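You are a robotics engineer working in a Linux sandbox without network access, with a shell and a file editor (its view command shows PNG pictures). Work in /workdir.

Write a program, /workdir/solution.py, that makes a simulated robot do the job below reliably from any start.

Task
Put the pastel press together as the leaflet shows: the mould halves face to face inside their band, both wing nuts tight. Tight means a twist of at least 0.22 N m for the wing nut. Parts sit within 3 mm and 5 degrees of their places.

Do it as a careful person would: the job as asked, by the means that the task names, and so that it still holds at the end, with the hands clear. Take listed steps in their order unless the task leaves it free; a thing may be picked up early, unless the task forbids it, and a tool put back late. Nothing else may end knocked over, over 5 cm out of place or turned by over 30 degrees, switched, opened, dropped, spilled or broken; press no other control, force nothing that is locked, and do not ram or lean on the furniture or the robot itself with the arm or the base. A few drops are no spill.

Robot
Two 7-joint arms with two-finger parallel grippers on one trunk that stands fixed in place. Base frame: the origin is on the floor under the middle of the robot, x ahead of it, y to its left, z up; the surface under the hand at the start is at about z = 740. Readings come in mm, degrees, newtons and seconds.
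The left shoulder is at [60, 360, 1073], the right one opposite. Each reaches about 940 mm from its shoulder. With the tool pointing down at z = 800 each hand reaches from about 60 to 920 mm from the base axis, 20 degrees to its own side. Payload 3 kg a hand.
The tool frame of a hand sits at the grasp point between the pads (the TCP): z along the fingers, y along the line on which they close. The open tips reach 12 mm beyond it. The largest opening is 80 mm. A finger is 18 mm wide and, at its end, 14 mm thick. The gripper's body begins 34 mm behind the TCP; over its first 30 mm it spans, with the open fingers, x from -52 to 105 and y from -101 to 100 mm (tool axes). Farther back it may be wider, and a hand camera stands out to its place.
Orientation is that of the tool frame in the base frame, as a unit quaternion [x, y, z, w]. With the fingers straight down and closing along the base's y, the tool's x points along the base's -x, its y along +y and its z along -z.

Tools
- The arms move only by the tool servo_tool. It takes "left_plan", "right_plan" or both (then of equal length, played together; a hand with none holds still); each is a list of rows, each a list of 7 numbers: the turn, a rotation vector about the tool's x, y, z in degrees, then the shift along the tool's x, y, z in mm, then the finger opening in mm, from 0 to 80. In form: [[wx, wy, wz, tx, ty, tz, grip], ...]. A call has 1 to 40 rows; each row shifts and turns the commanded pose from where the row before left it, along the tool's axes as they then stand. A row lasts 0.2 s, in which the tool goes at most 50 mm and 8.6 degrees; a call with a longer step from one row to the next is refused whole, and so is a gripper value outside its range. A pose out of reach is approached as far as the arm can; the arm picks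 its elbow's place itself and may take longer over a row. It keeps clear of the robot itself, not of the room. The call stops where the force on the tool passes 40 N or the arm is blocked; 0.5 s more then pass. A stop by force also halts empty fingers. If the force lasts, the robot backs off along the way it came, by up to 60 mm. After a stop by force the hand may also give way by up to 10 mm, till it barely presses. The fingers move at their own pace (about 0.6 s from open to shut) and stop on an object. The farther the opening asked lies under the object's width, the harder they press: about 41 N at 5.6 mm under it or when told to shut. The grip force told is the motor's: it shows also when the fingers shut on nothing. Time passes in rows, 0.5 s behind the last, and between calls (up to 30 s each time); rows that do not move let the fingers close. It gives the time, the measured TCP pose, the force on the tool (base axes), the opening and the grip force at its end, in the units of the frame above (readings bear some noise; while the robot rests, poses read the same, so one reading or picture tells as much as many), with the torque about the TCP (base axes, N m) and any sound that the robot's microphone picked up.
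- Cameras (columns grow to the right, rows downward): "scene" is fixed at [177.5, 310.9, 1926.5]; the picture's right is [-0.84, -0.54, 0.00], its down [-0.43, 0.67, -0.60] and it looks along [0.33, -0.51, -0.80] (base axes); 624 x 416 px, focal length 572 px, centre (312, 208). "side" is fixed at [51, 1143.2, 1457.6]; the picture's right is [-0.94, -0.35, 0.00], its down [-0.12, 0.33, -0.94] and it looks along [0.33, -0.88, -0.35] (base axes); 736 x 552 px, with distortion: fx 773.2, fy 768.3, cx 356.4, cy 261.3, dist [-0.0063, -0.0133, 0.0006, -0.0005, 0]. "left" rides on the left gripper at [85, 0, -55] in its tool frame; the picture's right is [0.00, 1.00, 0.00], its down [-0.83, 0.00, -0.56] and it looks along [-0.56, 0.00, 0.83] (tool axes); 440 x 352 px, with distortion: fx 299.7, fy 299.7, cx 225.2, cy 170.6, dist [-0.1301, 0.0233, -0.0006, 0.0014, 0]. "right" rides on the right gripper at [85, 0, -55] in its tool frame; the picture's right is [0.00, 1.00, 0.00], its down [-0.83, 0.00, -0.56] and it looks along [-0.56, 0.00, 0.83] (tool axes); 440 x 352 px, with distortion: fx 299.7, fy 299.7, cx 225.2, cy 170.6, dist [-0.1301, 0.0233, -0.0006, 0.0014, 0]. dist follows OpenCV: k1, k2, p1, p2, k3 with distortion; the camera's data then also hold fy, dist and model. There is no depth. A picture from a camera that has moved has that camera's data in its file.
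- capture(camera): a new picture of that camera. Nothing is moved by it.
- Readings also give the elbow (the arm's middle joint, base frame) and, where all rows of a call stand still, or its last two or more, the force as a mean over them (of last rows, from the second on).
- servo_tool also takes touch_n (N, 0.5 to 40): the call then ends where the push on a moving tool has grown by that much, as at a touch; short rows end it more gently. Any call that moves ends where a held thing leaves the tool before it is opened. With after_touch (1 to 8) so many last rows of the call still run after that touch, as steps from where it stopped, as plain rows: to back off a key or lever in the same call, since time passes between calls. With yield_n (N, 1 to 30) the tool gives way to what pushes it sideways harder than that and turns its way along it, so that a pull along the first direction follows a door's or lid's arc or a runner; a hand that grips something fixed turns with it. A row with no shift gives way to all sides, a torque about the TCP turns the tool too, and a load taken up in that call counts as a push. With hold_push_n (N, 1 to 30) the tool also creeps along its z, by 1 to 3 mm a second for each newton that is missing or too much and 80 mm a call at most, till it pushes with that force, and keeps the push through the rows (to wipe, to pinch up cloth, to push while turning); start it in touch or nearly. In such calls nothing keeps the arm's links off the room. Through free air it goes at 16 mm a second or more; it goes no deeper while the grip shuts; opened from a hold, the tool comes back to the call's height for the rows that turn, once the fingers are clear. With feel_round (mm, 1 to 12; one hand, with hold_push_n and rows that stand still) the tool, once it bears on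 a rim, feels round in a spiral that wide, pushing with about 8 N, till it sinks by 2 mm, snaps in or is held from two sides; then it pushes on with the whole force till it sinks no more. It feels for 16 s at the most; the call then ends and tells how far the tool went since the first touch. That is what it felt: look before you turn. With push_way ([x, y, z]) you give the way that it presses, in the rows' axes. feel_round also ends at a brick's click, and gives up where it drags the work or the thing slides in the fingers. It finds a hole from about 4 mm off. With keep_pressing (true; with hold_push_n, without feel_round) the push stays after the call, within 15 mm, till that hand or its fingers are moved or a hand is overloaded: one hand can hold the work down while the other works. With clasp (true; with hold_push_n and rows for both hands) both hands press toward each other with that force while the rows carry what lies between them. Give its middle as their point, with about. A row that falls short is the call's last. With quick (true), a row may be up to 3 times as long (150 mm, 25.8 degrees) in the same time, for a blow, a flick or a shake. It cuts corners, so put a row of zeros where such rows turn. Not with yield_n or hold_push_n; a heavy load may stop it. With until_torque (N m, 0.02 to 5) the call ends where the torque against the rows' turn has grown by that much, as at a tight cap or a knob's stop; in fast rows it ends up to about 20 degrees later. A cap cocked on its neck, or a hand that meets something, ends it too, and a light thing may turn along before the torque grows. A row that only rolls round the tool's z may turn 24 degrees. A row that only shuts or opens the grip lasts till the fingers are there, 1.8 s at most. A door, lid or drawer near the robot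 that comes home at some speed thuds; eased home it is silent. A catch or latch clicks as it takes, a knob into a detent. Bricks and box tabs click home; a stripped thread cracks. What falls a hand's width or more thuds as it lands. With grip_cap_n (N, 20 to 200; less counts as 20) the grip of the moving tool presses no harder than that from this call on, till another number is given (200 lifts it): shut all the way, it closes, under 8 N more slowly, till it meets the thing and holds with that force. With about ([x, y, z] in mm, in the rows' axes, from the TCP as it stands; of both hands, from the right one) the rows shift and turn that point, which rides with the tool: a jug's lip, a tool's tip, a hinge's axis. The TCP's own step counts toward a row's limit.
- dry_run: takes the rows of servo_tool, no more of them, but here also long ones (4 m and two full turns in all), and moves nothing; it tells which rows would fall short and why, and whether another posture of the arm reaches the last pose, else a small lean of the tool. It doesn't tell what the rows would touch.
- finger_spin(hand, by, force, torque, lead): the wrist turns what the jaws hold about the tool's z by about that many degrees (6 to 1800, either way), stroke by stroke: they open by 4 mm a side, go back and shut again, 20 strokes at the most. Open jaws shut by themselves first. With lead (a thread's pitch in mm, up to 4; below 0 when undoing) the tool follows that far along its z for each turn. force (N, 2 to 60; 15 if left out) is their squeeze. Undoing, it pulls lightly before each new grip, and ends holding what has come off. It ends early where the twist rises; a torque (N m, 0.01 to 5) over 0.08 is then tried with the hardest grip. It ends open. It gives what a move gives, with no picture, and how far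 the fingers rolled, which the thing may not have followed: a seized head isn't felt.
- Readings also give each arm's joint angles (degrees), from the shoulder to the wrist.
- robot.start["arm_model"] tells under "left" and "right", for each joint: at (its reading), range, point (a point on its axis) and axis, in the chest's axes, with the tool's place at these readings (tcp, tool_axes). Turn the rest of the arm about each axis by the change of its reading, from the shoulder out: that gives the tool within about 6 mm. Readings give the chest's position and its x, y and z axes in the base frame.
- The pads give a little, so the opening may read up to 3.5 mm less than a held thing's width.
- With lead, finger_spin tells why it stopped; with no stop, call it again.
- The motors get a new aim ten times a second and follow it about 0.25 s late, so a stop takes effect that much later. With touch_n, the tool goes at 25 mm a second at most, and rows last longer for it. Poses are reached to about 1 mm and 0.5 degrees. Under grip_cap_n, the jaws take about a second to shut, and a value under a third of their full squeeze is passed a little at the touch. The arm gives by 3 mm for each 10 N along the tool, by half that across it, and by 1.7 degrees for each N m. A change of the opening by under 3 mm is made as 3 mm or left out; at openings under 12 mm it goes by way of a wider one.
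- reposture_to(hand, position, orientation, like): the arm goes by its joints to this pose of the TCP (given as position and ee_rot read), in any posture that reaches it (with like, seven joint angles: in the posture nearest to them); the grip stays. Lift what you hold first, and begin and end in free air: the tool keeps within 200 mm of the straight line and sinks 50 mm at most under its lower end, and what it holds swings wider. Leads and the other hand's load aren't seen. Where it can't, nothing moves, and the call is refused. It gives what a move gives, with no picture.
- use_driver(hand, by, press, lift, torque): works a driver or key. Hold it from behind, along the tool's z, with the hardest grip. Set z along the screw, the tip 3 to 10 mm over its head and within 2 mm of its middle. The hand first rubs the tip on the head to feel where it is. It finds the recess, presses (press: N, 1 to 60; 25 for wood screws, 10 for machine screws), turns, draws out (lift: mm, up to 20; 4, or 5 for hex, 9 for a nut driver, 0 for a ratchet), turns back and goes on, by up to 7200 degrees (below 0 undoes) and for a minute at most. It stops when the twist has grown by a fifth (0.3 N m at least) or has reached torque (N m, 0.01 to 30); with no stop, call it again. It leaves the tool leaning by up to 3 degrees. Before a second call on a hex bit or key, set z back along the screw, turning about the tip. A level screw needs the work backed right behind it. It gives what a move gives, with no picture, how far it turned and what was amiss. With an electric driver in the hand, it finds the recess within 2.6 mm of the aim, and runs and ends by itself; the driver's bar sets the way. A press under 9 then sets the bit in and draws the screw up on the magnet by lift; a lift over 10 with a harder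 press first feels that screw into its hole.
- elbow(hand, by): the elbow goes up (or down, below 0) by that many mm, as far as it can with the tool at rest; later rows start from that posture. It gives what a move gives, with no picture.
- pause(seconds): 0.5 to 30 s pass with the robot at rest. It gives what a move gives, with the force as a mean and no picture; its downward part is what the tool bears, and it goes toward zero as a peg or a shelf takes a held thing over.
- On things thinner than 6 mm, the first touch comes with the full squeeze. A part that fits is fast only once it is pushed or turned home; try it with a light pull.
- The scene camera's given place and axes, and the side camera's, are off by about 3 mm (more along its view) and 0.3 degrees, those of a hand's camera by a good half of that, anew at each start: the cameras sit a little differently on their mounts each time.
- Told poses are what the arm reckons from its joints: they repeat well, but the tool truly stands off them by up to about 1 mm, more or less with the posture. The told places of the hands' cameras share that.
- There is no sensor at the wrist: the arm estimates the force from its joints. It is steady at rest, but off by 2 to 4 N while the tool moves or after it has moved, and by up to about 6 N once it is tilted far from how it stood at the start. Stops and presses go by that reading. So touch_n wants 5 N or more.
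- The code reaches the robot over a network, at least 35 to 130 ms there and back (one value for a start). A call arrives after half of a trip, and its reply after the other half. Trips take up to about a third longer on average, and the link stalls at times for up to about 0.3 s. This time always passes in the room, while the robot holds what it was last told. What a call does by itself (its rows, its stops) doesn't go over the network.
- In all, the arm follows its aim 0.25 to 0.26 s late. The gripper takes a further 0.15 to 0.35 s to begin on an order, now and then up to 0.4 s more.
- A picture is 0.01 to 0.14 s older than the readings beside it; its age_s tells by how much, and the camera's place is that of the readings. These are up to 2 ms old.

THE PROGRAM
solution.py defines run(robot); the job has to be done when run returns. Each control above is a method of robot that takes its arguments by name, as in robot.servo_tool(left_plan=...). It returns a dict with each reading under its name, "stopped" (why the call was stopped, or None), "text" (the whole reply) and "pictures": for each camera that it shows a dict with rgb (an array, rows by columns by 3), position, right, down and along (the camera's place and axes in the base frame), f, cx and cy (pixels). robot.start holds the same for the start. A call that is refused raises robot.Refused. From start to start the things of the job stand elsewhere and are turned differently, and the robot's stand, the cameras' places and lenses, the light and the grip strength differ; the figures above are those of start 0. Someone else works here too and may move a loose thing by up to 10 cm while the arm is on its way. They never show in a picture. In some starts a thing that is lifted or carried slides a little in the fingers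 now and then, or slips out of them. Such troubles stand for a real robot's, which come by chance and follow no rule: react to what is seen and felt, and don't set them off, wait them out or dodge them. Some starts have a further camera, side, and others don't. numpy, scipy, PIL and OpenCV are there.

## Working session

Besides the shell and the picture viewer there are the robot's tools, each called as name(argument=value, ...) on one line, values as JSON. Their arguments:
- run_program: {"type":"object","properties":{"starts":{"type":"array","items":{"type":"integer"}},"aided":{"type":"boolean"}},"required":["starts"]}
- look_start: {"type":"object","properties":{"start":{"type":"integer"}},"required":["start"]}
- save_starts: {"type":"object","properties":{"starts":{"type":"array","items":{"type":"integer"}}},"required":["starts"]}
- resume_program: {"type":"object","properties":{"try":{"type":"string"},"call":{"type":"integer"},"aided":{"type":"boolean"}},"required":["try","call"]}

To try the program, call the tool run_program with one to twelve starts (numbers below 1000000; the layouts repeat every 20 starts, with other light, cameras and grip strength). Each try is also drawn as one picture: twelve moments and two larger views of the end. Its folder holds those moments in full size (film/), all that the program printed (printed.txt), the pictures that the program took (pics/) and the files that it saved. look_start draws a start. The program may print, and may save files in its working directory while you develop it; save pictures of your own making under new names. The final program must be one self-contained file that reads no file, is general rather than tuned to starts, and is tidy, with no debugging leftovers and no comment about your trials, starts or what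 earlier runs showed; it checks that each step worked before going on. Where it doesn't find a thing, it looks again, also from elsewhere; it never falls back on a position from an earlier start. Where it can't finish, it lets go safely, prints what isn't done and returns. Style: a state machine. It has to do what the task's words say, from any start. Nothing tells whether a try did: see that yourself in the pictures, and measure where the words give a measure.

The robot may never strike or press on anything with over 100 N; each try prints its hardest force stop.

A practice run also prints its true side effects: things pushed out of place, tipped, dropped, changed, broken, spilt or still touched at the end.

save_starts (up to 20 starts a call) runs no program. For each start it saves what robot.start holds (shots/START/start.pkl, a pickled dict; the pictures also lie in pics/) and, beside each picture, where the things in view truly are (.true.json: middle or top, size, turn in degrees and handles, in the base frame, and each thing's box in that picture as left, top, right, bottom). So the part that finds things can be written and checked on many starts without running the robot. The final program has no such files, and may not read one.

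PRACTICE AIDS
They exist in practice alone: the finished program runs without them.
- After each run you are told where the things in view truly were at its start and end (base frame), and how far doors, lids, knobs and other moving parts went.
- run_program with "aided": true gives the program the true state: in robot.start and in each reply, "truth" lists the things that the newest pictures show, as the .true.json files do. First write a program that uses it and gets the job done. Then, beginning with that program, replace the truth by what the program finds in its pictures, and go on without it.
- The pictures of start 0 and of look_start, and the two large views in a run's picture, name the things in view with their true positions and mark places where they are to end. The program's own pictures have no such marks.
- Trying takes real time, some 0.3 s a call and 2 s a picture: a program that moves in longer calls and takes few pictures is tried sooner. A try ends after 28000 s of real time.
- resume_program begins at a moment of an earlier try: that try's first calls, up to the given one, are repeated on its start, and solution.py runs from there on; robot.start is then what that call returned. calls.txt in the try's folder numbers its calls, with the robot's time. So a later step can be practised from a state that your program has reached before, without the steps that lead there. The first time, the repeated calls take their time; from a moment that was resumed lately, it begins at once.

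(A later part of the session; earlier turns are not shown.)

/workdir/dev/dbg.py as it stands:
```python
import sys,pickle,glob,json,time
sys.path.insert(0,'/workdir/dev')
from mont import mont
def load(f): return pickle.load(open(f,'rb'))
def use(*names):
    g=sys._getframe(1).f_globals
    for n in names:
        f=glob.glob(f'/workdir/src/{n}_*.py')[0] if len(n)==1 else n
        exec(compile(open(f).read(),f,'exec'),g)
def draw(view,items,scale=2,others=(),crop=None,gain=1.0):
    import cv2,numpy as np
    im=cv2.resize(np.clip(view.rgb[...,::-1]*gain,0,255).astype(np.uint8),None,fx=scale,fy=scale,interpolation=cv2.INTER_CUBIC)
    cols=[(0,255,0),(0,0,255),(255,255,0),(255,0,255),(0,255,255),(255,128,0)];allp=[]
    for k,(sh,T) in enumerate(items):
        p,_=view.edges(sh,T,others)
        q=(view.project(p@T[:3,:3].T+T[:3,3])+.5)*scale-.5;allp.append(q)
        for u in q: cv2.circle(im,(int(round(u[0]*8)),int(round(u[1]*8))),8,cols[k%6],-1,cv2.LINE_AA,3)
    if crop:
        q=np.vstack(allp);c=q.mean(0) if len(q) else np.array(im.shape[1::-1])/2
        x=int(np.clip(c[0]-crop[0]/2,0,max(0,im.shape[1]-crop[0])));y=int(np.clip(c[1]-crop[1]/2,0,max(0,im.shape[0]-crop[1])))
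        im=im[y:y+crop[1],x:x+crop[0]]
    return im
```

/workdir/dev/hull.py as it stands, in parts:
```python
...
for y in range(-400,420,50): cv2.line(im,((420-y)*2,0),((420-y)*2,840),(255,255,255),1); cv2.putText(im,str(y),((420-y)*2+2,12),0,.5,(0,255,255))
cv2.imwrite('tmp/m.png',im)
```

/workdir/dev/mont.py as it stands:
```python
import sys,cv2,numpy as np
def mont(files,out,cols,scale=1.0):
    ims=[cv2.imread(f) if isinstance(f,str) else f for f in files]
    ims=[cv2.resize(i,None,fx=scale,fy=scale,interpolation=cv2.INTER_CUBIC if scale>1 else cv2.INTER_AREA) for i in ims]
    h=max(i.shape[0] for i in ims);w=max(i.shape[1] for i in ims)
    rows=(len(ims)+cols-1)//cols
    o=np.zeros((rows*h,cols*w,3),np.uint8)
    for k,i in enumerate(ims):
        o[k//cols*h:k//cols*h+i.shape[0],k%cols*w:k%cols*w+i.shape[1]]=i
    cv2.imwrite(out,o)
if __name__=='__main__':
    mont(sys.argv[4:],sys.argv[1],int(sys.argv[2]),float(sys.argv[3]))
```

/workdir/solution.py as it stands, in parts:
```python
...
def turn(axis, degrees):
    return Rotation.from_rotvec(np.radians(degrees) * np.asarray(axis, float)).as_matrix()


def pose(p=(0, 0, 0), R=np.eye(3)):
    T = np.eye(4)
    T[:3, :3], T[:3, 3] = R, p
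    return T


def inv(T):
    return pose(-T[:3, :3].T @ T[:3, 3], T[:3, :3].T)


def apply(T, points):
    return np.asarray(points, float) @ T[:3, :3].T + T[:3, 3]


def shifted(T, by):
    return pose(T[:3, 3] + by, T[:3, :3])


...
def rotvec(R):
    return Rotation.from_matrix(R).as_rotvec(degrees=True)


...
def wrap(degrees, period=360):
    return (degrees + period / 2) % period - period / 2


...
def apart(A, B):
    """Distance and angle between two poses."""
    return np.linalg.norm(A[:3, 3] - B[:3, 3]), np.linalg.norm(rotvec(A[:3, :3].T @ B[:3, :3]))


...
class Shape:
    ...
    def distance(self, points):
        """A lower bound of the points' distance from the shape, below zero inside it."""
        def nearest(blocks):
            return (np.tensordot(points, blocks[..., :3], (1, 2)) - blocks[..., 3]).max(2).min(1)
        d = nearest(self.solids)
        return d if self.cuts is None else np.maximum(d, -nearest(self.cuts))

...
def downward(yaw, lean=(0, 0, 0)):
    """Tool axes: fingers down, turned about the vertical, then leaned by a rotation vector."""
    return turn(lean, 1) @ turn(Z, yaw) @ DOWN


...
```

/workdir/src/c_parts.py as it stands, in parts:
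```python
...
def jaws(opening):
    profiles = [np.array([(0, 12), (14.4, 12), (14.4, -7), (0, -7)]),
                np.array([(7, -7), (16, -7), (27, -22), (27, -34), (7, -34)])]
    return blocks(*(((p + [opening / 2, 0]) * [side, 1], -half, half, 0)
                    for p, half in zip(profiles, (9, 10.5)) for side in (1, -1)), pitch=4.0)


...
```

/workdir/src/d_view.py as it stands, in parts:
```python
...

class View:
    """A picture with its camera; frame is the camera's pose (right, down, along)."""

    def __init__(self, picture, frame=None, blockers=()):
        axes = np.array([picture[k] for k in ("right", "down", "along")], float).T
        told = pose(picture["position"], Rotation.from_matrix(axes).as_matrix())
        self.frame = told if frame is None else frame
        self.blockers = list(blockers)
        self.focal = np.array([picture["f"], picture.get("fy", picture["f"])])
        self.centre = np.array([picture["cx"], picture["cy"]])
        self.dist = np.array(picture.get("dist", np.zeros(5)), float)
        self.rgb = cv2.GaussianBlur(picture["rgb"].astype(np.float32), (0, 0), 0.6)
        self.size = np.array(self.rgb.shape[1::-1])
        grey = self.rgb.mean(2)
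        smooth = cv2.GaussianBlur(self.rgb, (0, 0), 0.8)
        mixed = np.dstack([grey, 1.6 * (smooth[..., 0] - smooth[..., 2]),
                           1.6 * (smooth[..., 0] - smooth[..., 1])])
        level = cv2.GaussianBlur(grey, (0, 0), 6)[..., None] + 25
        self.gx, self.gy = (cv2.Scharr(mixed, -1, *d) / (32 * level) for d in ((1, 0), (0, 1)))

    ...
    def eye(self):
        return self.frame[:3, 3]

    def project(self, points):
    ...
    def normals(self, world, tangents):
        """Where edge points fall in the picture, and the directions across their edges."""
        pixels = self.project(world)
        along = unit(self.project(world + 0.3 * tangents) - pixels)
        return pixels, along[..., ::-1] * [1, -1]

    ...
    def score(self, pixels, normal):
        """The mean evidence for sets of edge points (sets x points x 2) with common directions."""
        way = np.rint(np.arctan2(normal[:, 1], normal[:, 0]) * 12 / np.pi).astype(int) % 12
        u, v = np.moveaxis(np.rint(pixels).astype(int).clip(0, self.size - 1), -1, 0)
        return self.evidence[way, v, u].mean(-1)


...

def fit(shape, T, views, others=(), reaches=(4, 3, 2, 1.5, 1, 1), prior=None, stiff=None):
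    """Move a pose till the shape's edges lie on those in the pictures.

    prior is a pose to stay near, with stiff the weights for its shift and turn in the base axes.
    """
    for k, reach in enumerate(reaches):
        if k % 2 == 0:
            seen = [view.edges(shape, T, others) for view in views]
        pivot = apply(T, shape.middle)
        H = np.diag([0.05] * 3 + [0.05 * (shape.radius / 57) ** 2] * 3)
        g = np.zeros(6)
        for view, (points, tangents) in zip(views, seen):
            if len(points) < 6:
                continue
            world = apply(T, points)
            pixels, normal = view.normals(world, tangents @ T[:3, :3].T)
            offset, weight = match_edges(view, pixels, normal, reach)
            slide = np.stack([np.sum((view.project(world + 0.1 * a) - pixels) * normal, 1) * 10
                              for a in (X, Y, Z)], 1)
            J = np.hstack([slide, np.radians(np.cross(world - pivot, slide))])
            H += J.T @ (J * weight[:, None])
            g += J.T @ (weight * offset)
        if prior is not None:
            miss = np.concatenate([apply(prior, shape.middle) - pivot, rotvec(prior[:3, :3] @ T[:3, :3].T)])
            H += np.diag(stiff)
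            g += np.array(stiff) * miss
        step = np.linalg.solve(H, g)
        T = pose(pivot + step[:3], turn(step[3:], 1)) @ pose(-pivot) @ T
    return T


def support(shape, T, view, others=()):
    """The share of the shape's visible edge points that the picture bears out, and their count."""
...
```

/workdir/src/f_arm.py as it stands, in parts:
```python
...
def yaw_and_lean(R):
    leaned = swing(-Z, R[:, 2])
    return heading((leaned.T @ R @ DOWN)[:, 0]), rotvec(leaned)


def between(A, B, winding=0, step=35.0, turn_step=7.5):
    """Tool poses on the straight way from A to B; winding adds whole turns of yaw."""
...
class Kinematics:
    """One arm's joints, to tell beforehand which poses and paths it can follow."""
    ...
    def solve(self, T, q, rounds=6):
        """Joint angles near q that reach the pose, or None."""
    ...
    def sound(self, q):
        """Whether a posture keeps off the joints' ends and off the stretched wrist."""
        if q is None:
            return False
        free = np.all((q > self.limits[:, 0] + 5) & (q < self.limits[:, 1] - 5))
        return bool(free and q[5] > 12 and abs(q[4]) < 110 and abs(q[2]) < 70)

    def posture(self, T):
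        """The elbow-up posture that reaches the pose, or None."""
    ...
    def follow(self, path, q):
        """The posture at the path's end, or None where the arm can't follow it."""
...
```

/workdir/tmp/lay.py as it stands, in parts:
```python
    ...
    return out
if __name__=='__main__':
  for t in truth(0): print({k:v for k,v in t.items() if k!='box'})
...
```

```bash
cd /workdir && python3 - <<'E'
s=open('src/d_view.py').read()
s=s.replace('''def fit(shape, T, views, others=(), reaches=(4, 3, 2, 1.5, 1, 1), prior=None, stiff=None):
    """Move a pose till the shape's edges lie on those in the pictures.

    prior is a pose to stay near, with stiff the weights for its shift and turn in the base axes.
    """
''','''def fit(shape, T, views, others=(), stiff=(0,) * 6, axes=np.eye(3), reaches=(4, 3, 2, 1.5, 1, 1)):
    """Move a pose till the shape's edges lie on those in the pictures.

    stiff holds it to where it began: weights for shifts along and turns about the given axes.
    """
    first, both = T, np.kron(np.eye(2), axes)
    spring = both @ np.diag(stiff) @ both.T
''').replace('''        if prior is not None:
            miss = np.concatenate([apply(prior, shape.middle) - pivot, rotvec(prior[:3, :3] @ T[:3, :3].T)])
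            H += np.diag(stiff)
            g += np.array(stiff) * miss
        step = np.linalg.solve(H, g)
''','''        miss = np.concatenate([apply(first, shape.middle) - pivot, rotvec(first[:3, :3] @ T[:3, :3].T)])
        step = np.linalg.solve(H + spring, g + spring @ miss)
''').replace('''        axes = np.array([picture[k] for k in ("right", "down", "along")], float).T
        told = pose(picture["position"], Rotation.from_matrix(axes).as_matrix())
        self.frame = told if frame is None else frame
''','''        self.frame = told_frame(picture) if frame is None else frame
''').replace('''class View:''','''def told_frame(picture):
    axes = np.array([picture[k] for k in ("right", "down", "along")], float).T
    return pose(picture["position"], Rotation.from_matrix(axes).as_matrix())


class View:''')
s+='''

def true_mount(picture, told):
    """A hand camera's pose on its tool, from where it sees its own open fingers."""
    view = View(picture, told)
    across, along = np.arange(-3.75, 3.8, 0.75), np.arange(-8, 8.1)
    shifts = np.array(list(itertools.product(across, across, along))) @ told[:3, :3].T
    normal = view.normals(FINGERS.points, FINGERS.tangents)[1]
    best = shifts[view.score(view.project(FINGERS.points + shifts[:, None]), normal).argmax()]
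    T = fit(FINGERS, pose(best), [view], stiff=[0, 0, 0, 100, 100, 100], reaches=(2, 1.5, 1, 1, 1, 1))
    return inv(T) @ told if support(FINGERS, T, view)[0] > 0.5 else None
'''
open('src/d_view.py','w').write(s)
E
cat > src/e_bench.py <<'E'


# ---------------------------------------------------------------------------------- the bench

class Part:
    """A thing on the bench; seat is its pose on the bed once it has been built in."""

    def __init__(self, kind, T):
        self.kind, self.pose, self.seat = kind, T, None

    @property
    def middle(self):
        return apply(self.pose, self.kind.shape.middle)

    @property
    def body(self):
        return self.kind.shape, self.pose


def clearance(bodies, obstacles):
    """The least distance between posed shapes of one list and those of another, up to 20 mm."""
    least = 20.0
    for body, T in bodies:
        middle, back = apply(T, body.middle), inv(T)
        for shape, place in obstacles:
            there = back @ place
            if shape.distance(apply(inv(place), middle)[None])[0] > body.radius + least and shape.cuts is None:
                continue
            if len(shape.cloud):
                if np.linalg.norm(apply(place, shape.middle) - middle) > body.radius + shape.radius + least:
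                    continue
                least = min(least, body.distance(apply(there, shape.cloud)).min())
            least = min(least, shape.distance(apply(inv(there), body.cloud)).min())
    return least


class Bench:
    """What is known of the things on the table."""

    def __init__(self):
        self.bed, self.parts = None, []

    def sights(self, *skip):
        return [part.body for part in self.parts if part not in skip]

    def obstacles(self, *skip):
        fixed = [] if self.bed is None else [(s, self.bed.pose) for s in (GROUND, CLOTH, *FITTINGS)]
        return fixed + self.sights(*skip)

    def level(self, point):
        """The height of the board, or of the table beside it."""
        x, y, _ = apply(inv(self.bed.pose), point)
        on_board = GROUND.distance(np.array([[x, y, -1]]))[0] < 0
        return self.bed.pose[2, 3] - BOARD_THICKNESS * (not on_board)

    def resting(self, shape, R, point):
        """The pose of a shape that lies turned by R with its middle over a point."""
        place = np.asarray(point) - R @ shape.middle
        place[2] = self.level(point) - (shape.cloud @ R[2]).min()
        return pose(place, R)
E
cat >> src/f_arm.py <<'E'


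class Setback(Exception):
    """A step didn't go as it should."""


def hand(T, opening):
    return [(HOUSING, T), (jaws(round(opening)), T)]


class Arm:
    """One arm with its camera. aim is the pose last commanded and tool the pose measured;
    held lists the parts in the fingers, each with its pose in the tool's axes."""

    def __init__(self, robot, side, bench):
        self.robot, self.side, self.bench = robot, side, bench
        self.kin = Kinematics(robot.start, side)
        self.held, self.opening = {}, 80.0
        self.read(robot.start)
        self.aim = self.tool
        self.told_mount = self.mount = inv(self.tool) @ told_frame(robot.start["pictures"][side])

    def read(self, reply):
        def value(name):
            return np.array(reply[f"{self.side}_{name}"], float)
        self.tool = pose(value("position"), Rotation.from_quat(value("ee_rot")).as_matrix())
        self.force, self.torque = value("ft_force"), value("ft_torque")
        self.gap, self.joints = float(value("finger_gap")), value("joint angles")
        self.stopped = reply.get("stopped")
        for part, T in self.held.items():
            part.pose = self.tool @ T

    def servo(self, path, **options):
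        """Follow the poses; False if the move was stopped."""
        for k in range(0, len(path), 40):
            rows = []
            for T in path[k:k + 40]:
                step, self.aim = inv(self.aim) @ T, T
                rows.append([*map(float, rotvec(step[:3, :3])), *map(float, step[:3, 3]), float(self.opening)])
            self.read(self.robot.servo_tool(**{self.side + "_plan": rows}, **options))
            if self.stopped or apart(self.aim, self.tool)[0] > 4:
                self.aim = self.tool
                return False
        return True

    def move(self, T, step=15.0, **options):
        return self.servo(between(self.aim, T, step=step) + [T], **options)

    def set_opening(self, opening):
        self.opening = opening
        self.servo([self.aim])

    def bodies(self, T):
        opening = self.gap if self.held else max(self.gap, self.opening)
        return hand(T, opening) + [(part.kind.shape, T @ H) for part, H in self.held.items()]

    def route(self, goal):
        """The lowest clear way to a pose: up, across and down. None if there is none."""
        obstacles = self.bench.obstacles(*self.held)

        def clear(path, room):
            return all(clearance(self.bodies(T), obstacles) > room for T in path)
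        low, high = sorted((self.aim[2, 3], goal[2, 3]))
        for height in [low, *np.arange(high, max(high, 1010) + 30, 30)]:
            a, b = (shifted(T, Z * max(0, height - T[2, 3])) for T in (self.aim, goal))
            up, down = between(self.aim, a, step=15), between(b, goal, step=15)
            for winding in (0, 1, -1):
                across = between(a, b, winding, step=25)
                path = up + [a] + across + [b] + down + [goal]
                if self.kin.sound(self.kin.follow(path, self.joints)):
                    if clear(across, 9) and clear(up[1:] + down, 1):
                        return path
                    break
        return None

    def travel(self, goal):
        path = self.route(goal)
        if path is None:
            raise Setback("there is no clear way")
        if not self.servo(path):
            raise Setback(f"the {self.side} arm was stopped on its way")

    def look(self):
        picture = self.robot.capture(camera=self.side)["pictures"][self.side]
        tool = told_frame(picture) @ inv(self.told_mount)
        for part, T in self.held.items():
            part.pose = tool @ T
        view = View(picture, tool @ self.mount, [(jaws(round(self.gap)), tool)])
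        view.tool = tool
        return view

    def calibrate(self):
        picture = self.robot.capture(camera=self.side)["pictures"][self.side]
        mount = true_mount(picture, self.told_mount)
        if mount is not None:
            self.mount = mount
        return mount is not None

    def aimed_at(self, point, distance, yaw, slant):
        """The tool pose whose camera looks at a point, slanted from the vertical toward its yaw."""
        way = turn(Z, yaw) @ turn(Y, -slant) @ -Z
        R = downward(yaw, turn(Z, yaw) @ Y * (28 - slant))
        return pose(point - distance * way - R @ self.mount[:3, 3], R)
E
cat > dev/log.py <<'E'


# ---- development hooks
import pickle as _pk, time as _tm
np.set_printoptions(precision=2, suppress=True, linewidth=200)
_LOG = open('log.txt', 'w'); _N = [0, 0]
def log(*a):
    print(*a, file=_LOG, flush=True)
def fmt(T):
    y, l = yaw_and_lean(T[:3, :3]); return f'{T[:3,3].round(2)} yaw {y:.2f} lean {l[:2].round(2)}'
def pfmt(T):
    return f'{T[:3,3].round(2)} rv {rotvec(T[:3,:3]).round(2)}'
_servo = Arm.servo
def _logged_servo(self, path, **o):
    ok = _servo(self, path, **o)
    E = self.tool[:3, 3] - path[-1][:3, 3]; r = rotvec(self.tool[:3, :3] @ path[-1][:3, :3].T)
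    log(f'  [{_N[1]}] {self.side[0]} n{len(path)} {o or ""} -> {fmt(self.tool)} err {E} {r} F {self.force} Tq {self.torque} gap {self.gap} {self.stopped or ""}', self.extra)
    return ok
Arm.servo = _logged_servo
_read = Arm.read
def _logged_read(self, reply):
    _read(self, reply)
    self.extra = [l for l in reply.get('text', '').split('\n') if not l.startswith(('left', 'right', 'chest', 'clock'))] or ''
    self.truth = reply.get('truth'); self.clock = reply.get('clock')
Arm.read = _logged_read
class Spy:
    def __init__(self, robot):
        self._r = robot; self.start = robot.start; self.Refused = robot.Refused; self.last = None
    def __getattr__(self, name):
        f = getattr(self._r, name)
        def call(**k):
            _N[1] += 1; self.last = f(**k); return self.last
        return call
_look = Arm.look
def _logged_look(self):
    v = _look(self); r = self.robot.last; _N[0] += 1; v.n = _N[0]; v.truth = r.get('truth')
    _pk.dump(dict(pic=r['pictures'][self.side], tool=v.tool, frame=v.frame, gap=self.gap, truth=v.truth, read=self.tool,
                  parts=[(p.kind.name, p.pose, p in self.held) for p in self.bench.parts]), open(f'v{_N[0]:03d}.pkl', 'wb'))
    log(f'  [{_N[1]}] look v{_N[0]} tool-read {(v.tool - self.tool)[:3,3]}')
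    return v
Arm.look = _logged_look
NAMES = {'mould half': HALF, 'steel mould band': BAND, 'red plunger guide': GUIDE, 'beech plunger': PLUNGER, 'black press bar': BAR, 'wing nut': NUT, 'press bed': BED, 'press leaflet': LEAFLET}
def from_truth(t):
    k = NAMES[t['name']]; R = turn(Z, t['yaw'])
    if k is LEAFLET: return Part(k, pose([*t['centre'][:2], 740], R) @ pose([0, -96.5, 0]))
    if t['tilt'] > 45: R = R @ turn(X, t['tilt'])
    mid = k.shape.middle.copy()
    if k is BED: mid[2] = 61
    return Part(k, pose(np.array(t['centre']) - R @ mid, R))
E
cat > dev/ex6.py <<'E'


def refit(bench, part, views, stiff=(0, 0, 0, 0, 0, 0), axes=np.eye(3), tag=''):
    T = fit(part.kind.shape, part.pose, views, bench.sights(part), stiff, axes)
    log(f'FIT {tag} {part.kind.name} {pfmt(T)} d {(T-part.pose)[:3,3]} dr {rotvec(T[:3,:3]@part.pose[:3,:3].T)}', [np.round(support(part.kind.shape, T, v, bench.sights(part)), 2) for v in views])
    part.pose = T

def in_hand(bench, arm, part):
    v = arm.look()
    refit(bench, part, [v], (0.5, 20, 0.5, 20, 0.5, 20), v.tool[:3, :3], 'hand')
    arm.held[part] = inv(v.tool) @ part.pose
    log('H', pfmt(arm.held[part]))
    return v

def pick(bench, arm, part, G, width, extra=14):
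    arm.opening = width + extra
    arm.travel(part.pose @ G @ pose([0, 0, -45]))
    v = arm.look(); refit(bench, part, [v], (0, 0, 5, 20, 20, 0))
    goal = part.pose @ G
    arm.move(goal @ pose([0, 0, -25])); arm.move(goal, 8, touch_n=8)
    arm.set_opening(0)
    arm.held[part] = inv(G)
    arm.move(shifted(arm.aim, 35 * Z), 10)
    in_hand(bench, arm, part)

def setup(robot):
    robot = Spy(robot); bench = Bench(); arm = Arm(robot, 'right', bench); left = Arm(robot, 'left', bench)
    T = robot.start['truth'] + robot.capture(camera='scene')['truth']
    for t in T:
        if t['name'] in NAMES:
            p = from_truth(t)
            if not any(q.kind is p.kind and np.linalg.norm(q.middle - p.middle) < 3 for q in bench.parts): bench.parts.append(p)
    bench.bed = [p for p in bench.parts if p.kind is BED][0]
    log('cal', arm.calibrate(), arm.mount[:3, 3])
    return robot, bench, arm, left

def bed_look(bench, arm, yaw=90):
    vs = []
    for p, d, s in ((Z * 40, 190, 20), (Z * 60, 170, 42)):
        arm.travel(arm.aimed_at(apply(bench.bed.pose, p), d, yaw, s)); vs.append(arm.look())
    refit(bench, bench.bed, vs, (0, 0, 0, 300, 300, 0))
    return vs

def let_go(arm, opening):
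    arm.set_opening(opening); arm.held = {}
    arm.move(shifted(arm.aim, 45 * Z), 10)

def run(robot):
    robot, bench, arm, left = setup(robot)
    left.travel(pose([420, 300, 1030], downward(0)))
    bed_look(bench, arm)
    for k, part in enumerate([p for p in bench.parts if p.kind is HALF]):
        seat = HALF.seats[k] if k == 0 else pose([0, 18.5, 14])
        for g in HALF.grips:
            if abs(g.tool[2, 2]) < .999 or g.cost > 2: continue
            T = bench.bed.pose @ seat @ g.tool
            if arm.kin.posture(part.pose @ g.tool) is not None and abs(wrap(yaw_and_lean(T[:3, :3])[0] - 90)) < 10 and clearance(hand(T, 22), bench.obstacles(part)) > 1: break
        else: log('no grip'); return
        pick(bench, arm, part, g.tool, 18)
        goal = bench.bed.pose @ seat @ inv(arm.held[part])
        arm.travel(shifted(goal, (30 if k == 0 else 60) * Z))
        v = in_hand(bench, arm, part)
        goal = bench.bed.pose @ seat @ inv(arm.held[part])
        arm.move(shifted(goal, 10 * Z), 10)
        arm.move(shifted(goal, -3 * Z), 2, touch_n=6)
        log('rel', pfmt(inv(bench.bed.pose) @ part.pose))
        let_go(arm, 23)
        v = arm.look(); refit(bench, part, [v], (0, 0, 5, 20, 20, 0)); log('rel', pfmt(inv(bench.bed.pose) @ part.pose))
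    R = downward(90)
    def at_(y, z): return pose(apply(bench.bed.pose, [15.5, y, z]), R)
    arm.opening = 72
    arm.move(at_(9, 110)); arm.move(at_(9, 52), 6, touch_n=8)
    for gap in (58, 52, 46, 40, 36):
        arm.opening = gap; arm.servo([at_((gap - 36) / 2, 52)] * 3); arm.look()
    arm.set_opening(0); arm.look()
    arm.set_opening(42); arm.look()
    arm.set_opening(0)
    let_go(arm, 50); arm.look()
E
cat > dev/mk.sh <<'E'
#!/bin/bash
cd /workdir; cat src/[a-z]_*.py "$@" > solution.py; python3 -c "import ast;ast.parse(open('solution.py').read())"
E
chmod +x dev/mk.sh; dev/mk.sh dev/log.py dev/ex6.py
```

```text
(no output)
```

run_program(starts=[0], aided=true)

```text
start 0: the program ran to its end; ended at 35 s after 21 calls; force stops 0; side effects: none; picture: runs/009_start0/film.png
truly, at the start (base frame, mm): mould half middle [743.0, -75.0, 781.0], turned 90.0 degrees; mould half middle [715.0, 11.0, 781.0], turned -16.0 degrees; steel mould band middle [564.0, -45.0, 760.0], turned 175.0 degrees; red plunger guide middle [588.0, -300.0, 764.0], turned -90.0 degrees; beech plunger middle [643.0, -353.0, 776.0], turned -161.0 degrees; beech plunger middle [617.0, -661.0, 776.0], turned 65.0 degrees; beech plunger middle [615.0, -560.0, 776.0], turned 37.0 degrees; black press bar middle [683.0, -555.0, 758.0], turned -90.0 degrees; wing nut middle [575.0, -453.0, 760.0], turned -179.0 degrees; wing nut middle [737.0, -664.0, 760.0], turned 19.0 degrees; press board middle [673.0, -300.0, 752.0], turned -90.0 degrees; press bed middle [733.0, -300.0, 812.0], turned -90.0 degrees
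truly, at the end (base frame, mm): mould half middle [723.0, -300.0, 792.0], turned 90.0 degrees; mould half middle [715.0, 11.0, 781.0], turned -16.0 degrees; steel mould band middle [564.0, -45.0, 760.0], turned 175.0 degrees; red plunger guide middle [588.0, -300.0, 764.0], turned -90.0 degrees; beech plunger middle [643.0, -353.0, 776.0], turned -161.0 degrees; beech plunger middle [617.0, -661.0, 776.0], turned 65.0 degrees; beech plunger middle [615.0, -560.0, 776.0], turned 37.0 degrees; black press bar middle [683.0, -555.0, 758.0], turned -90.0 degrees; wing nut middle [578.0, -453.0, 760.0], turned -179.0 degrees; wing nut middle [739.0, -663.0, 760.0], turned 19.0 degrees; press bed middle [733.0, -300.0, 812.0], turned -90.0 degrees; press board middle [673.0, -300.0, 752.0], turned -90.0 degrees; press leaflet middle [941.0, -500.0, 873.0], turned -90.0 degrees; blue painting t-shirt middle [953.0, -122.0, 784.0], its own corners (two of the hem, then the upper outer ends) [[1047.0, -114.0, 744.0], [943.0, -140.0, 742.0], [1034.0, 7.0, 752.0], [1022.0, -182.0, 741.0]], the middle of its top edge [843.0, -90.0, 745.0], 12% lying open
```

```bash
cd /workdir && cut -c1-330 runs/009_start0/log.txt; cat > dev/show.py <<'E'
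import sys; sys.path.insert(0,'/workdir/dev')
from dbg import *
use('a','b','c','d')
K={k.name:k for k in KIT+[BED,LEAFLET]}
def getview(f):
    d=load(f); v=View(d['pic'],d['frame'],[(jaws(round(d['gap'])),d['tool'])]); v.tool=d['tool']; v.d=d; return v
if __name__=='__main__':
    run,scale,cols=sys.argv[1],float(sys.argv[2]),int(sys.argv[3]); ims=[]
    for n in sys.argv[4:]:
        over=n.endswith('o'); v=getview(glob.glob(f'runs/{run}*/v{int(n.rstrip("o")):03d}.pkl')[0])
        items=[(K[k].shape,T) for k,T,h in v.d['parts']] if over else []
        im=draw(v,items,scale,items,gain=min(2.5,215/np.percentile(v.rgb,97))); cv2.putText(im,n,(4,16),0,.6,(0,255,255),2); ims.append(im)
    mont(ims,'tmp/m.png',cols)
E
python3 dev/show.py 009 1.3 3 1o 2o 3o 4o 5o 6o
```

```text
cal True [ 86.1   -1.06 -55.87]
  [3] l n20  -> [ 420.9  300.  1030.3] yaw 0.11 lean [0. 0.] err [0.9 0.  0.3] [0.   0.   0.11] F [2.1 0.5 1.5] Tq [-0.05  0.11 -0.01] gap 80.1  
  [4] r n21  -> [ 732.1 -287.5  902.1] yaw 89.92 lean [-7.95  0.01] err [ 0.16 -0.   -0.13] [ 0.05 -0.01 -0.08] F [-0.9  0.  -1.5] Tq [0.07 0.04 0.06] gap 80.1  
  [5] look v1 tool-read [ 1.06 -0.28  0.38]
  [6] r n8  -> [ 731.7 -317.   904.1] yaw 90.16 lean [13.73  0.1 ] err [-0.24 -0.31  0.15] [-0.27  0.06  0.17] F [ 2.4  2.2 -0.8] Tq [-0.06  0.31  0.09] gap 80.1  
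  [7] look v2 tool-read [ 0.92 -0.47  0.01]
FIT  bed [ 734.57 -299.02  751.16] rv [  0.04  -0.05 -89.79] d [1.57 0.98 0.16] dr [-0.01 -0.06  0.21] [array([  0.8, 325. ]), array([  0.79, 359.  ])]
  [8] r n15  -> [745.4 -90.5 850.4] yaw 89.68 lean [-0.08 -0.08] err [0.4 0.  0.4] [-0.08 -0.08 -0.32] F [ 0.   1.7 -1.2] Tq [-0.16  0.12 -0.06] gap 32.5  
  [9] look v3 tool-read [ 0.78 -0.33  0.07]
FIT  mould half [755.02 -74.35 751.7 ] rv [-0.01 -0.09 90.55] d [1.02 0.65 0.7 ] dr [ 0.06 -0.06  0.55] [array([  0.69, 226.  ])]
  [10] r n3  -> [745.8 -89.9 830.3] yaw 90.32 lean [-0.08 -0.08] err [-0.29  0.11 -0.38] [-0.14 -0.02 -0.23] F [ 2.7 -0.2  1.3] Tq [ 0.09  0.46 -0.03] gap 32.5  
  [11] r n5 {'touch_n': 8} -> [745.7 -90.1 805.6] yaw 90.32 lean [-0.08 -0.08] err [-0.41 -0.12 -0.08] [-0.14 -0.02 -0.23] F [ 1.2  2.1 -0.5] Tq [-0.1   0.26 -0.08] gap 32.5  
  [12] r n1  -> [745.8 -90.  805.8] yaw 90.81 lean [-0.08 -0.24] err [-0.31 -0.02  0.12] [-0.14 -0.18  0.26] F [3.1 0.9 0.7] Tq [ 0.04  0.25 -0.06] gap 17.7  
  [13] r n5  -> [746.4 -90.3 840.2] yaw 90.65 lean [-0.08 -0.08] err [ 0.29 -0.32 -0.48] [-0.14 -0.02  0.1 ] F [ 2.7  1.3 -2.3] Tq [-0.1   0.37  0.  ] gap 17.7  
  [14] look v4 tool-read [ 0.94 -0.15  0.21]
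FIT hand mould half [755.85 -74.36 785.87] rv [ 0.36  0.38 90.51] d [-0.46  0.53 -0.56] dr [ 0.04  0.67 -0.24] [array([  0.7, 135. ])]
H [-16.03  -8.54  54.56] rv [ -0.38 179.95  -1.05]
  [15] r n30  -> [ 724.9 -315.8  843.6] yaw 90.40 lean [ 0.08 -0.73] err [-0.56 -0.73 -0.02] [ 0.13 -0.01 -0.05] F [ 1.9  1.7 -2.6] Tq [-0.12  0.32 -0.04] gap 17.7  
  [16] look v5 tool-read [ 1.05 -0.12  0.49]
FIT hand mould half [ 734.81 -299.64  789.57] rv [ 0.34 -0.   90.12] d [-0.25 -0.   -0.13] dr [-0.02  0.27 -0.05] [array([  0.74, 111.  ])]
H [-16.03  -8.29  54.69] rv [ -0.46 179.97  -1.47]
  [17] r n3  -> [ 725.  -315.7  823.5] yaw 90.32 lean [-0.08 -1.38] err [-0.46 -0.6  -0.2 ] [-0.05 -0.38 -0.18] F [ 1.6  1.7 -0.8] Tq [-0.16  0.25 -0.09] gap 17.7  
  [18] r n8 {'touch_n': 6} -> [ 725.2 -315.8  820.8] yaw 90.32 lean [-0.16 -1.3 ] err [-0.26 -0.7  10.1 ] [-0.13 -0.3  -0.18] F [2.1 0.2 0.1] Tq [-0.1   0.32 -0.04] gap 17.7 stopped in row 5 (right hand): the force on the tool changed by as much as was asked; the commanded pose now lies on the row's line, as far along as the too
rel [ 0.86  0.08 15.11] rv [ -0.2   -0.47 179.82]
  [19] r n1  -> [ 725.2 -315.8  820.8] yaw 90.32 lean [-0.08 -1.38] err [0. 0. 0.] [ 0.08 -0.08  0.  ] F [2.  0.3 0.1] Tq [-0.05  0.33 -0.04] gap 22.6  
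  [20] r n6  -> [ 725.3 -315.5  865.9] yaw 90.40 lean [-0.24 -1.22] err [0.1 0.3 0.1] [-0.08  0.08  0.08] F [ 1.8  0.  -2.3] Tq [ 0.    0.24 -0.14] gap 22.6  
  [21] look v6 tool-read [ 1.04 -0.19  0.18]
FIT  mould half [ 736.23 -299.39  766.12] rv [-0.39 -0.32 89.46] d [ 1.52  0.4  -0.19] dr [ 0.01 -0.01 -0.58] [array([  0.52, 200.  ])]
rel [ 0.38  1.68 14.96] rv [ -0.06  -0.62 179.24]
no grip
```

View /workdir/tmp/m.png

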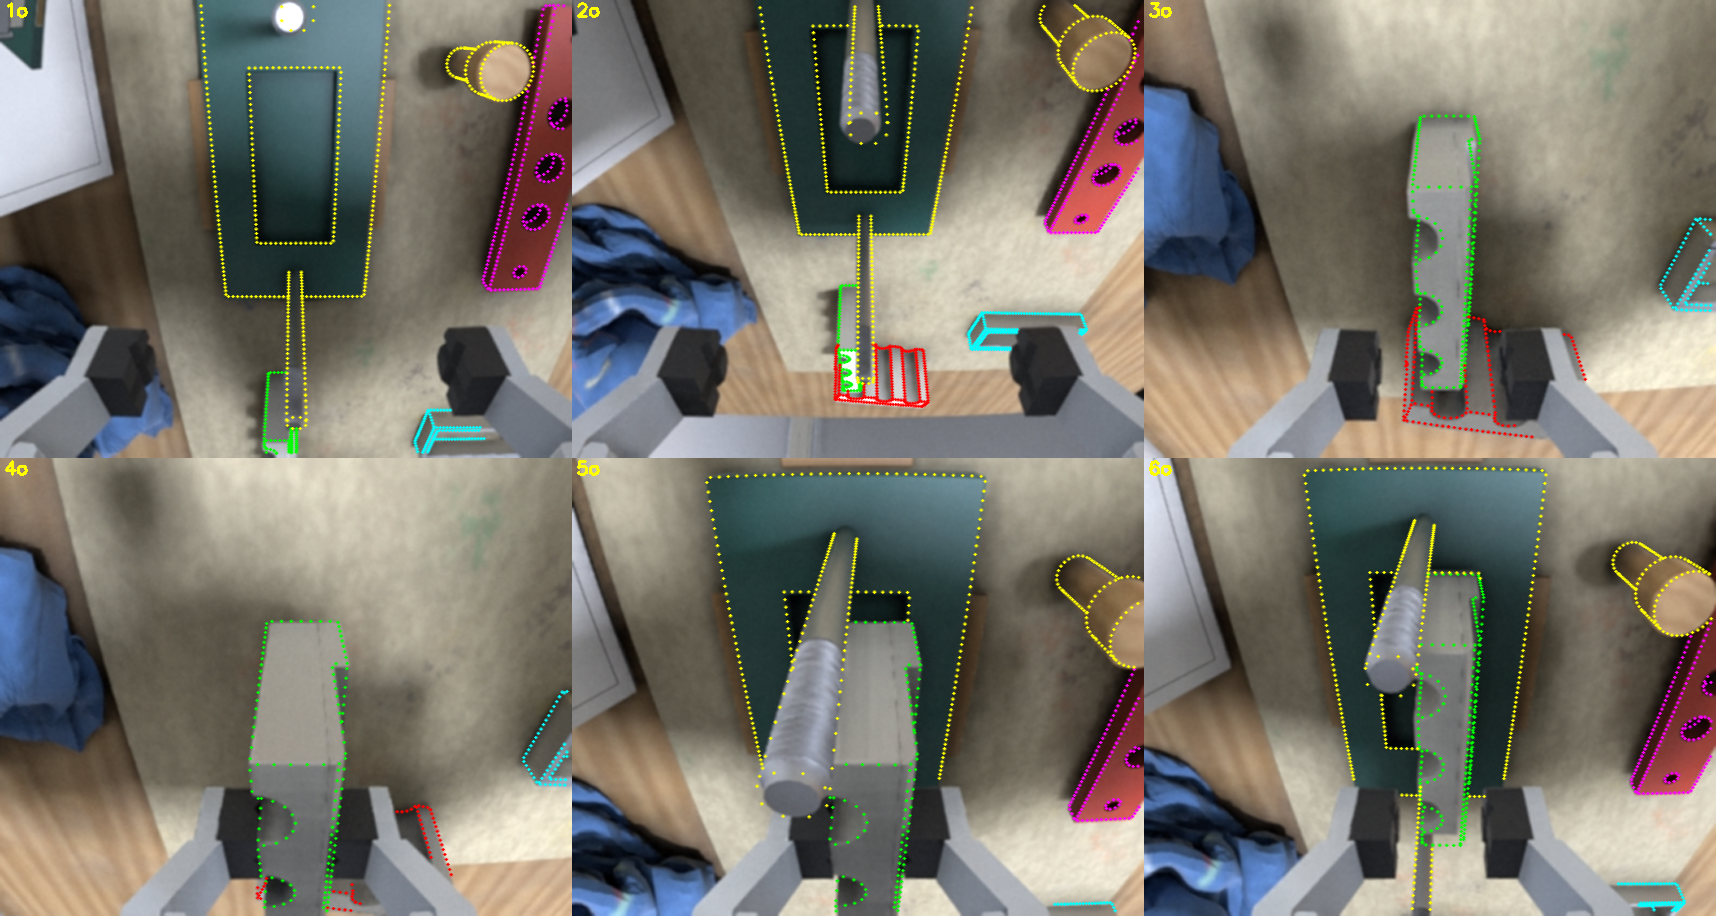

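```bash
cd /workdir && grep -o "stopped in row.*" runs/009_start0/log.txt; cat > tmp/v2.py <<'E'
import sys; sys.path.insert(0,'/workdir/dev')
from show import *
np.set_printoptions(precision=2,suppress=True,linewidth=170)
for f in sorted(glob.glob('runs/009*/v*.pkl')):
    d=load(f); M=inv(d['read'])@told_frame(d['pic']); print(M[:3,3],rotvec(M[:3,:3]))
for f in ['runs/008_start100','runs/008_start101','runs/008_start105']:
  print(f)
  for n in 's0 s1 s2 s3 s4 s5 s6 s7 b0 b1 b2'.split():
    d=load(f'{f}/{n}.pkl'); M=inv(d['read'])@told_frame(d['pic']); print(n,M[:3,3],rotvec(M[:3,:3]),d['mount'][:3,3])
E
python3 tmp/v2.py; python3 dev/show.py 009 2.5 2 5 6
```

```text
stopped in row 5 (right hand): the force on the tool changed by as much as was asked; the commanded pose now lies on the row's line, as far along as the tool got ["stopped in row 5 (right hand): the force on the tool changed by as much as was asked; the commanded pose now lies on the row's line, as far along as the tool got"]
[ 84.71  -0.41 -54.21] [-26.88 -26.89  86.99]
[ 84.79  -0.38 -54.07] [-26.92 -26.78  87.02]
[ 84.68  -0.26 -53.98] [-26.84 -26.87  86.88]
[ 84.49  -0.42 -54.18] [-26.82 -26.84  86.88]
[ 84.53  -0.49 -54.31] [-26.96 -26.85  87.  ]
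[ 84.63  -0.35 -53.94] [-26.89 -26.97  86.97]
runs/008_start100
s0 [ 86.05   0.33 -55.98] [-26.75 -26.92  87.19] [ 85.11   0.29 -56.41]
s1 [ 85.8    0.28 -55.78] [-26.73 -26.84  87.08] [ 85.11   0.29 -56.41]
s2 [ 85.91  -0.11 -56.06] [-26.82 -26.82  87.2 ] [ 85.11   0.29 -56.41]
s3 [ 84.29  -1.19 -53.99] [-26.91 -26.79  87.07] [ 84.44  -0.55 -53.78]
s4 [ 84.25  -0.26 -54.02] [-26.76 -26.78  87.06] [ 84.44  -0.55 -53.78]
s5 [ 84.4   -0.46 -53.86] [-26.8  -26.82  87.04] [ 84.44  -0.55 -53.78]
s6 [ 84.25  -0.41 -54.02] [-26.81 -26.82  87.18] [ 84.44  -0.55 -53.78]
s7 [ 84.18  -0.51 -53.84] [-26.77 -26.83  87.15] [ 84.44  -0.55 -53.78]
b0 [ 84.4   -1.07 -53.7 ] [-26.74 -26.81  87.11] [ 84.44  -0.55 -53.78]
b1 [ 86.02  -0.68 -54.12] [-26.96 -26.67  87.12] [ 84.44  -0.55 -53.78]
b2 [ 84.31   0.27 -53.83] [-26.85 -26.9   87.09] [ 84.44  -0.55 -53.78]
runs/008_start101
s0 [ 85.24   0.35 -55.73] [-26.88 -26.69  87.03] [ 85.19   0.32 -55.99]
s1 [ 85.29   0.14 -56.14] [-26.85 -26.77  86.94] [ 85.19   0.32 -55.99]
s2 [ 85.51  -0.35 -55.97] [-26.88 -26.72  87.02] [ 85.19   0.32 -55.99]
s3 [ 85.36  -0.55 -54.11] [-26.95 -26.74  87.04] [ 85.89  -0.52 -54.06]
s4 [ 85.13  -0.16 -53.77] [-26.87 -26.84  86.9 ] [ 85.89  -0.52 -54.06]
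s5 [ 84.94  -0.65 -53.88] [-26.73 -26.65  87.03] [ 85.89  -0.52 -54.06]
s6 [ 85.29  -0.35 -53.92] [-26.85 -26.83  86.95] [ 85.89  -0.52 -54.06]
s7 [ 85.48  -0.25 -53.85] [-26.93 -26.78  86.98] [ 85.89  -0.52 -54.06]
b0 [ 85.51  -0.59 -54.03] [-26.84 -26.81  87.03] [ 85.89  -0.52 -54.06]
b1 [ 85.52   0.13 -53.72] [-26.85 -26.82  86.92] [ 85.89  -0.52 -54.06]
b2 [ 84.41  -0.34 -54.12] [-26.77 -26.8   87.03] [ 85.89  -0.52 -54.06]
runs/008_start105
s0 [ 85.34  -0.32 -55.86] [-26.79 -26.76  87.13] [ 85.11  -0.18 -55.89]
s1 [ 85.28  -0.25 -56.39] [-26.68 -26.7   87.07] [ 85.11  -0.18 -55.89]
s2 [ 85.46  -0.69 -56.01] [-26.73 -26.62  87.08] [ 85.11  -0.18 -55.89]
s3 [ 84.61   0.42 -54.43] [-26.84 -26.79  87.09] [ 84.53   0.46 -53.96]
s4 [ 84.56   0.62 -54.47] [-26.8  -26.72  87.11] [ 84.53   0.46 -53.96]
s5 [ 84.05   0.32 -54.22] [-26.81 -26.7   87.11] [ 84.53   0.46 -53.96]
s6 [ 84.27   0.65 -54.25] [-26.73 -26.8   87.11] [ 84.53   0.46 -53.96]
s7 [ 84.33   0.32 -54.12] [-26.78 -26.74  87.08] [ 84.53   0.46 -53.96]
b0 [ 85.     0.33 -54.1 ] [-26.76 -26.8   87.09] [ 84.53   0.46 -53.96]
b1 [ 84.7   -0.01 -53.9 ] [-26.84 -26.78  87.17] [ 84.53   0.46 -53.96]
b2 [ 85.35   0.34 -53.94] [-26.71 -26.78  87.19] [ 84.53   0.46 -53.96]
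```

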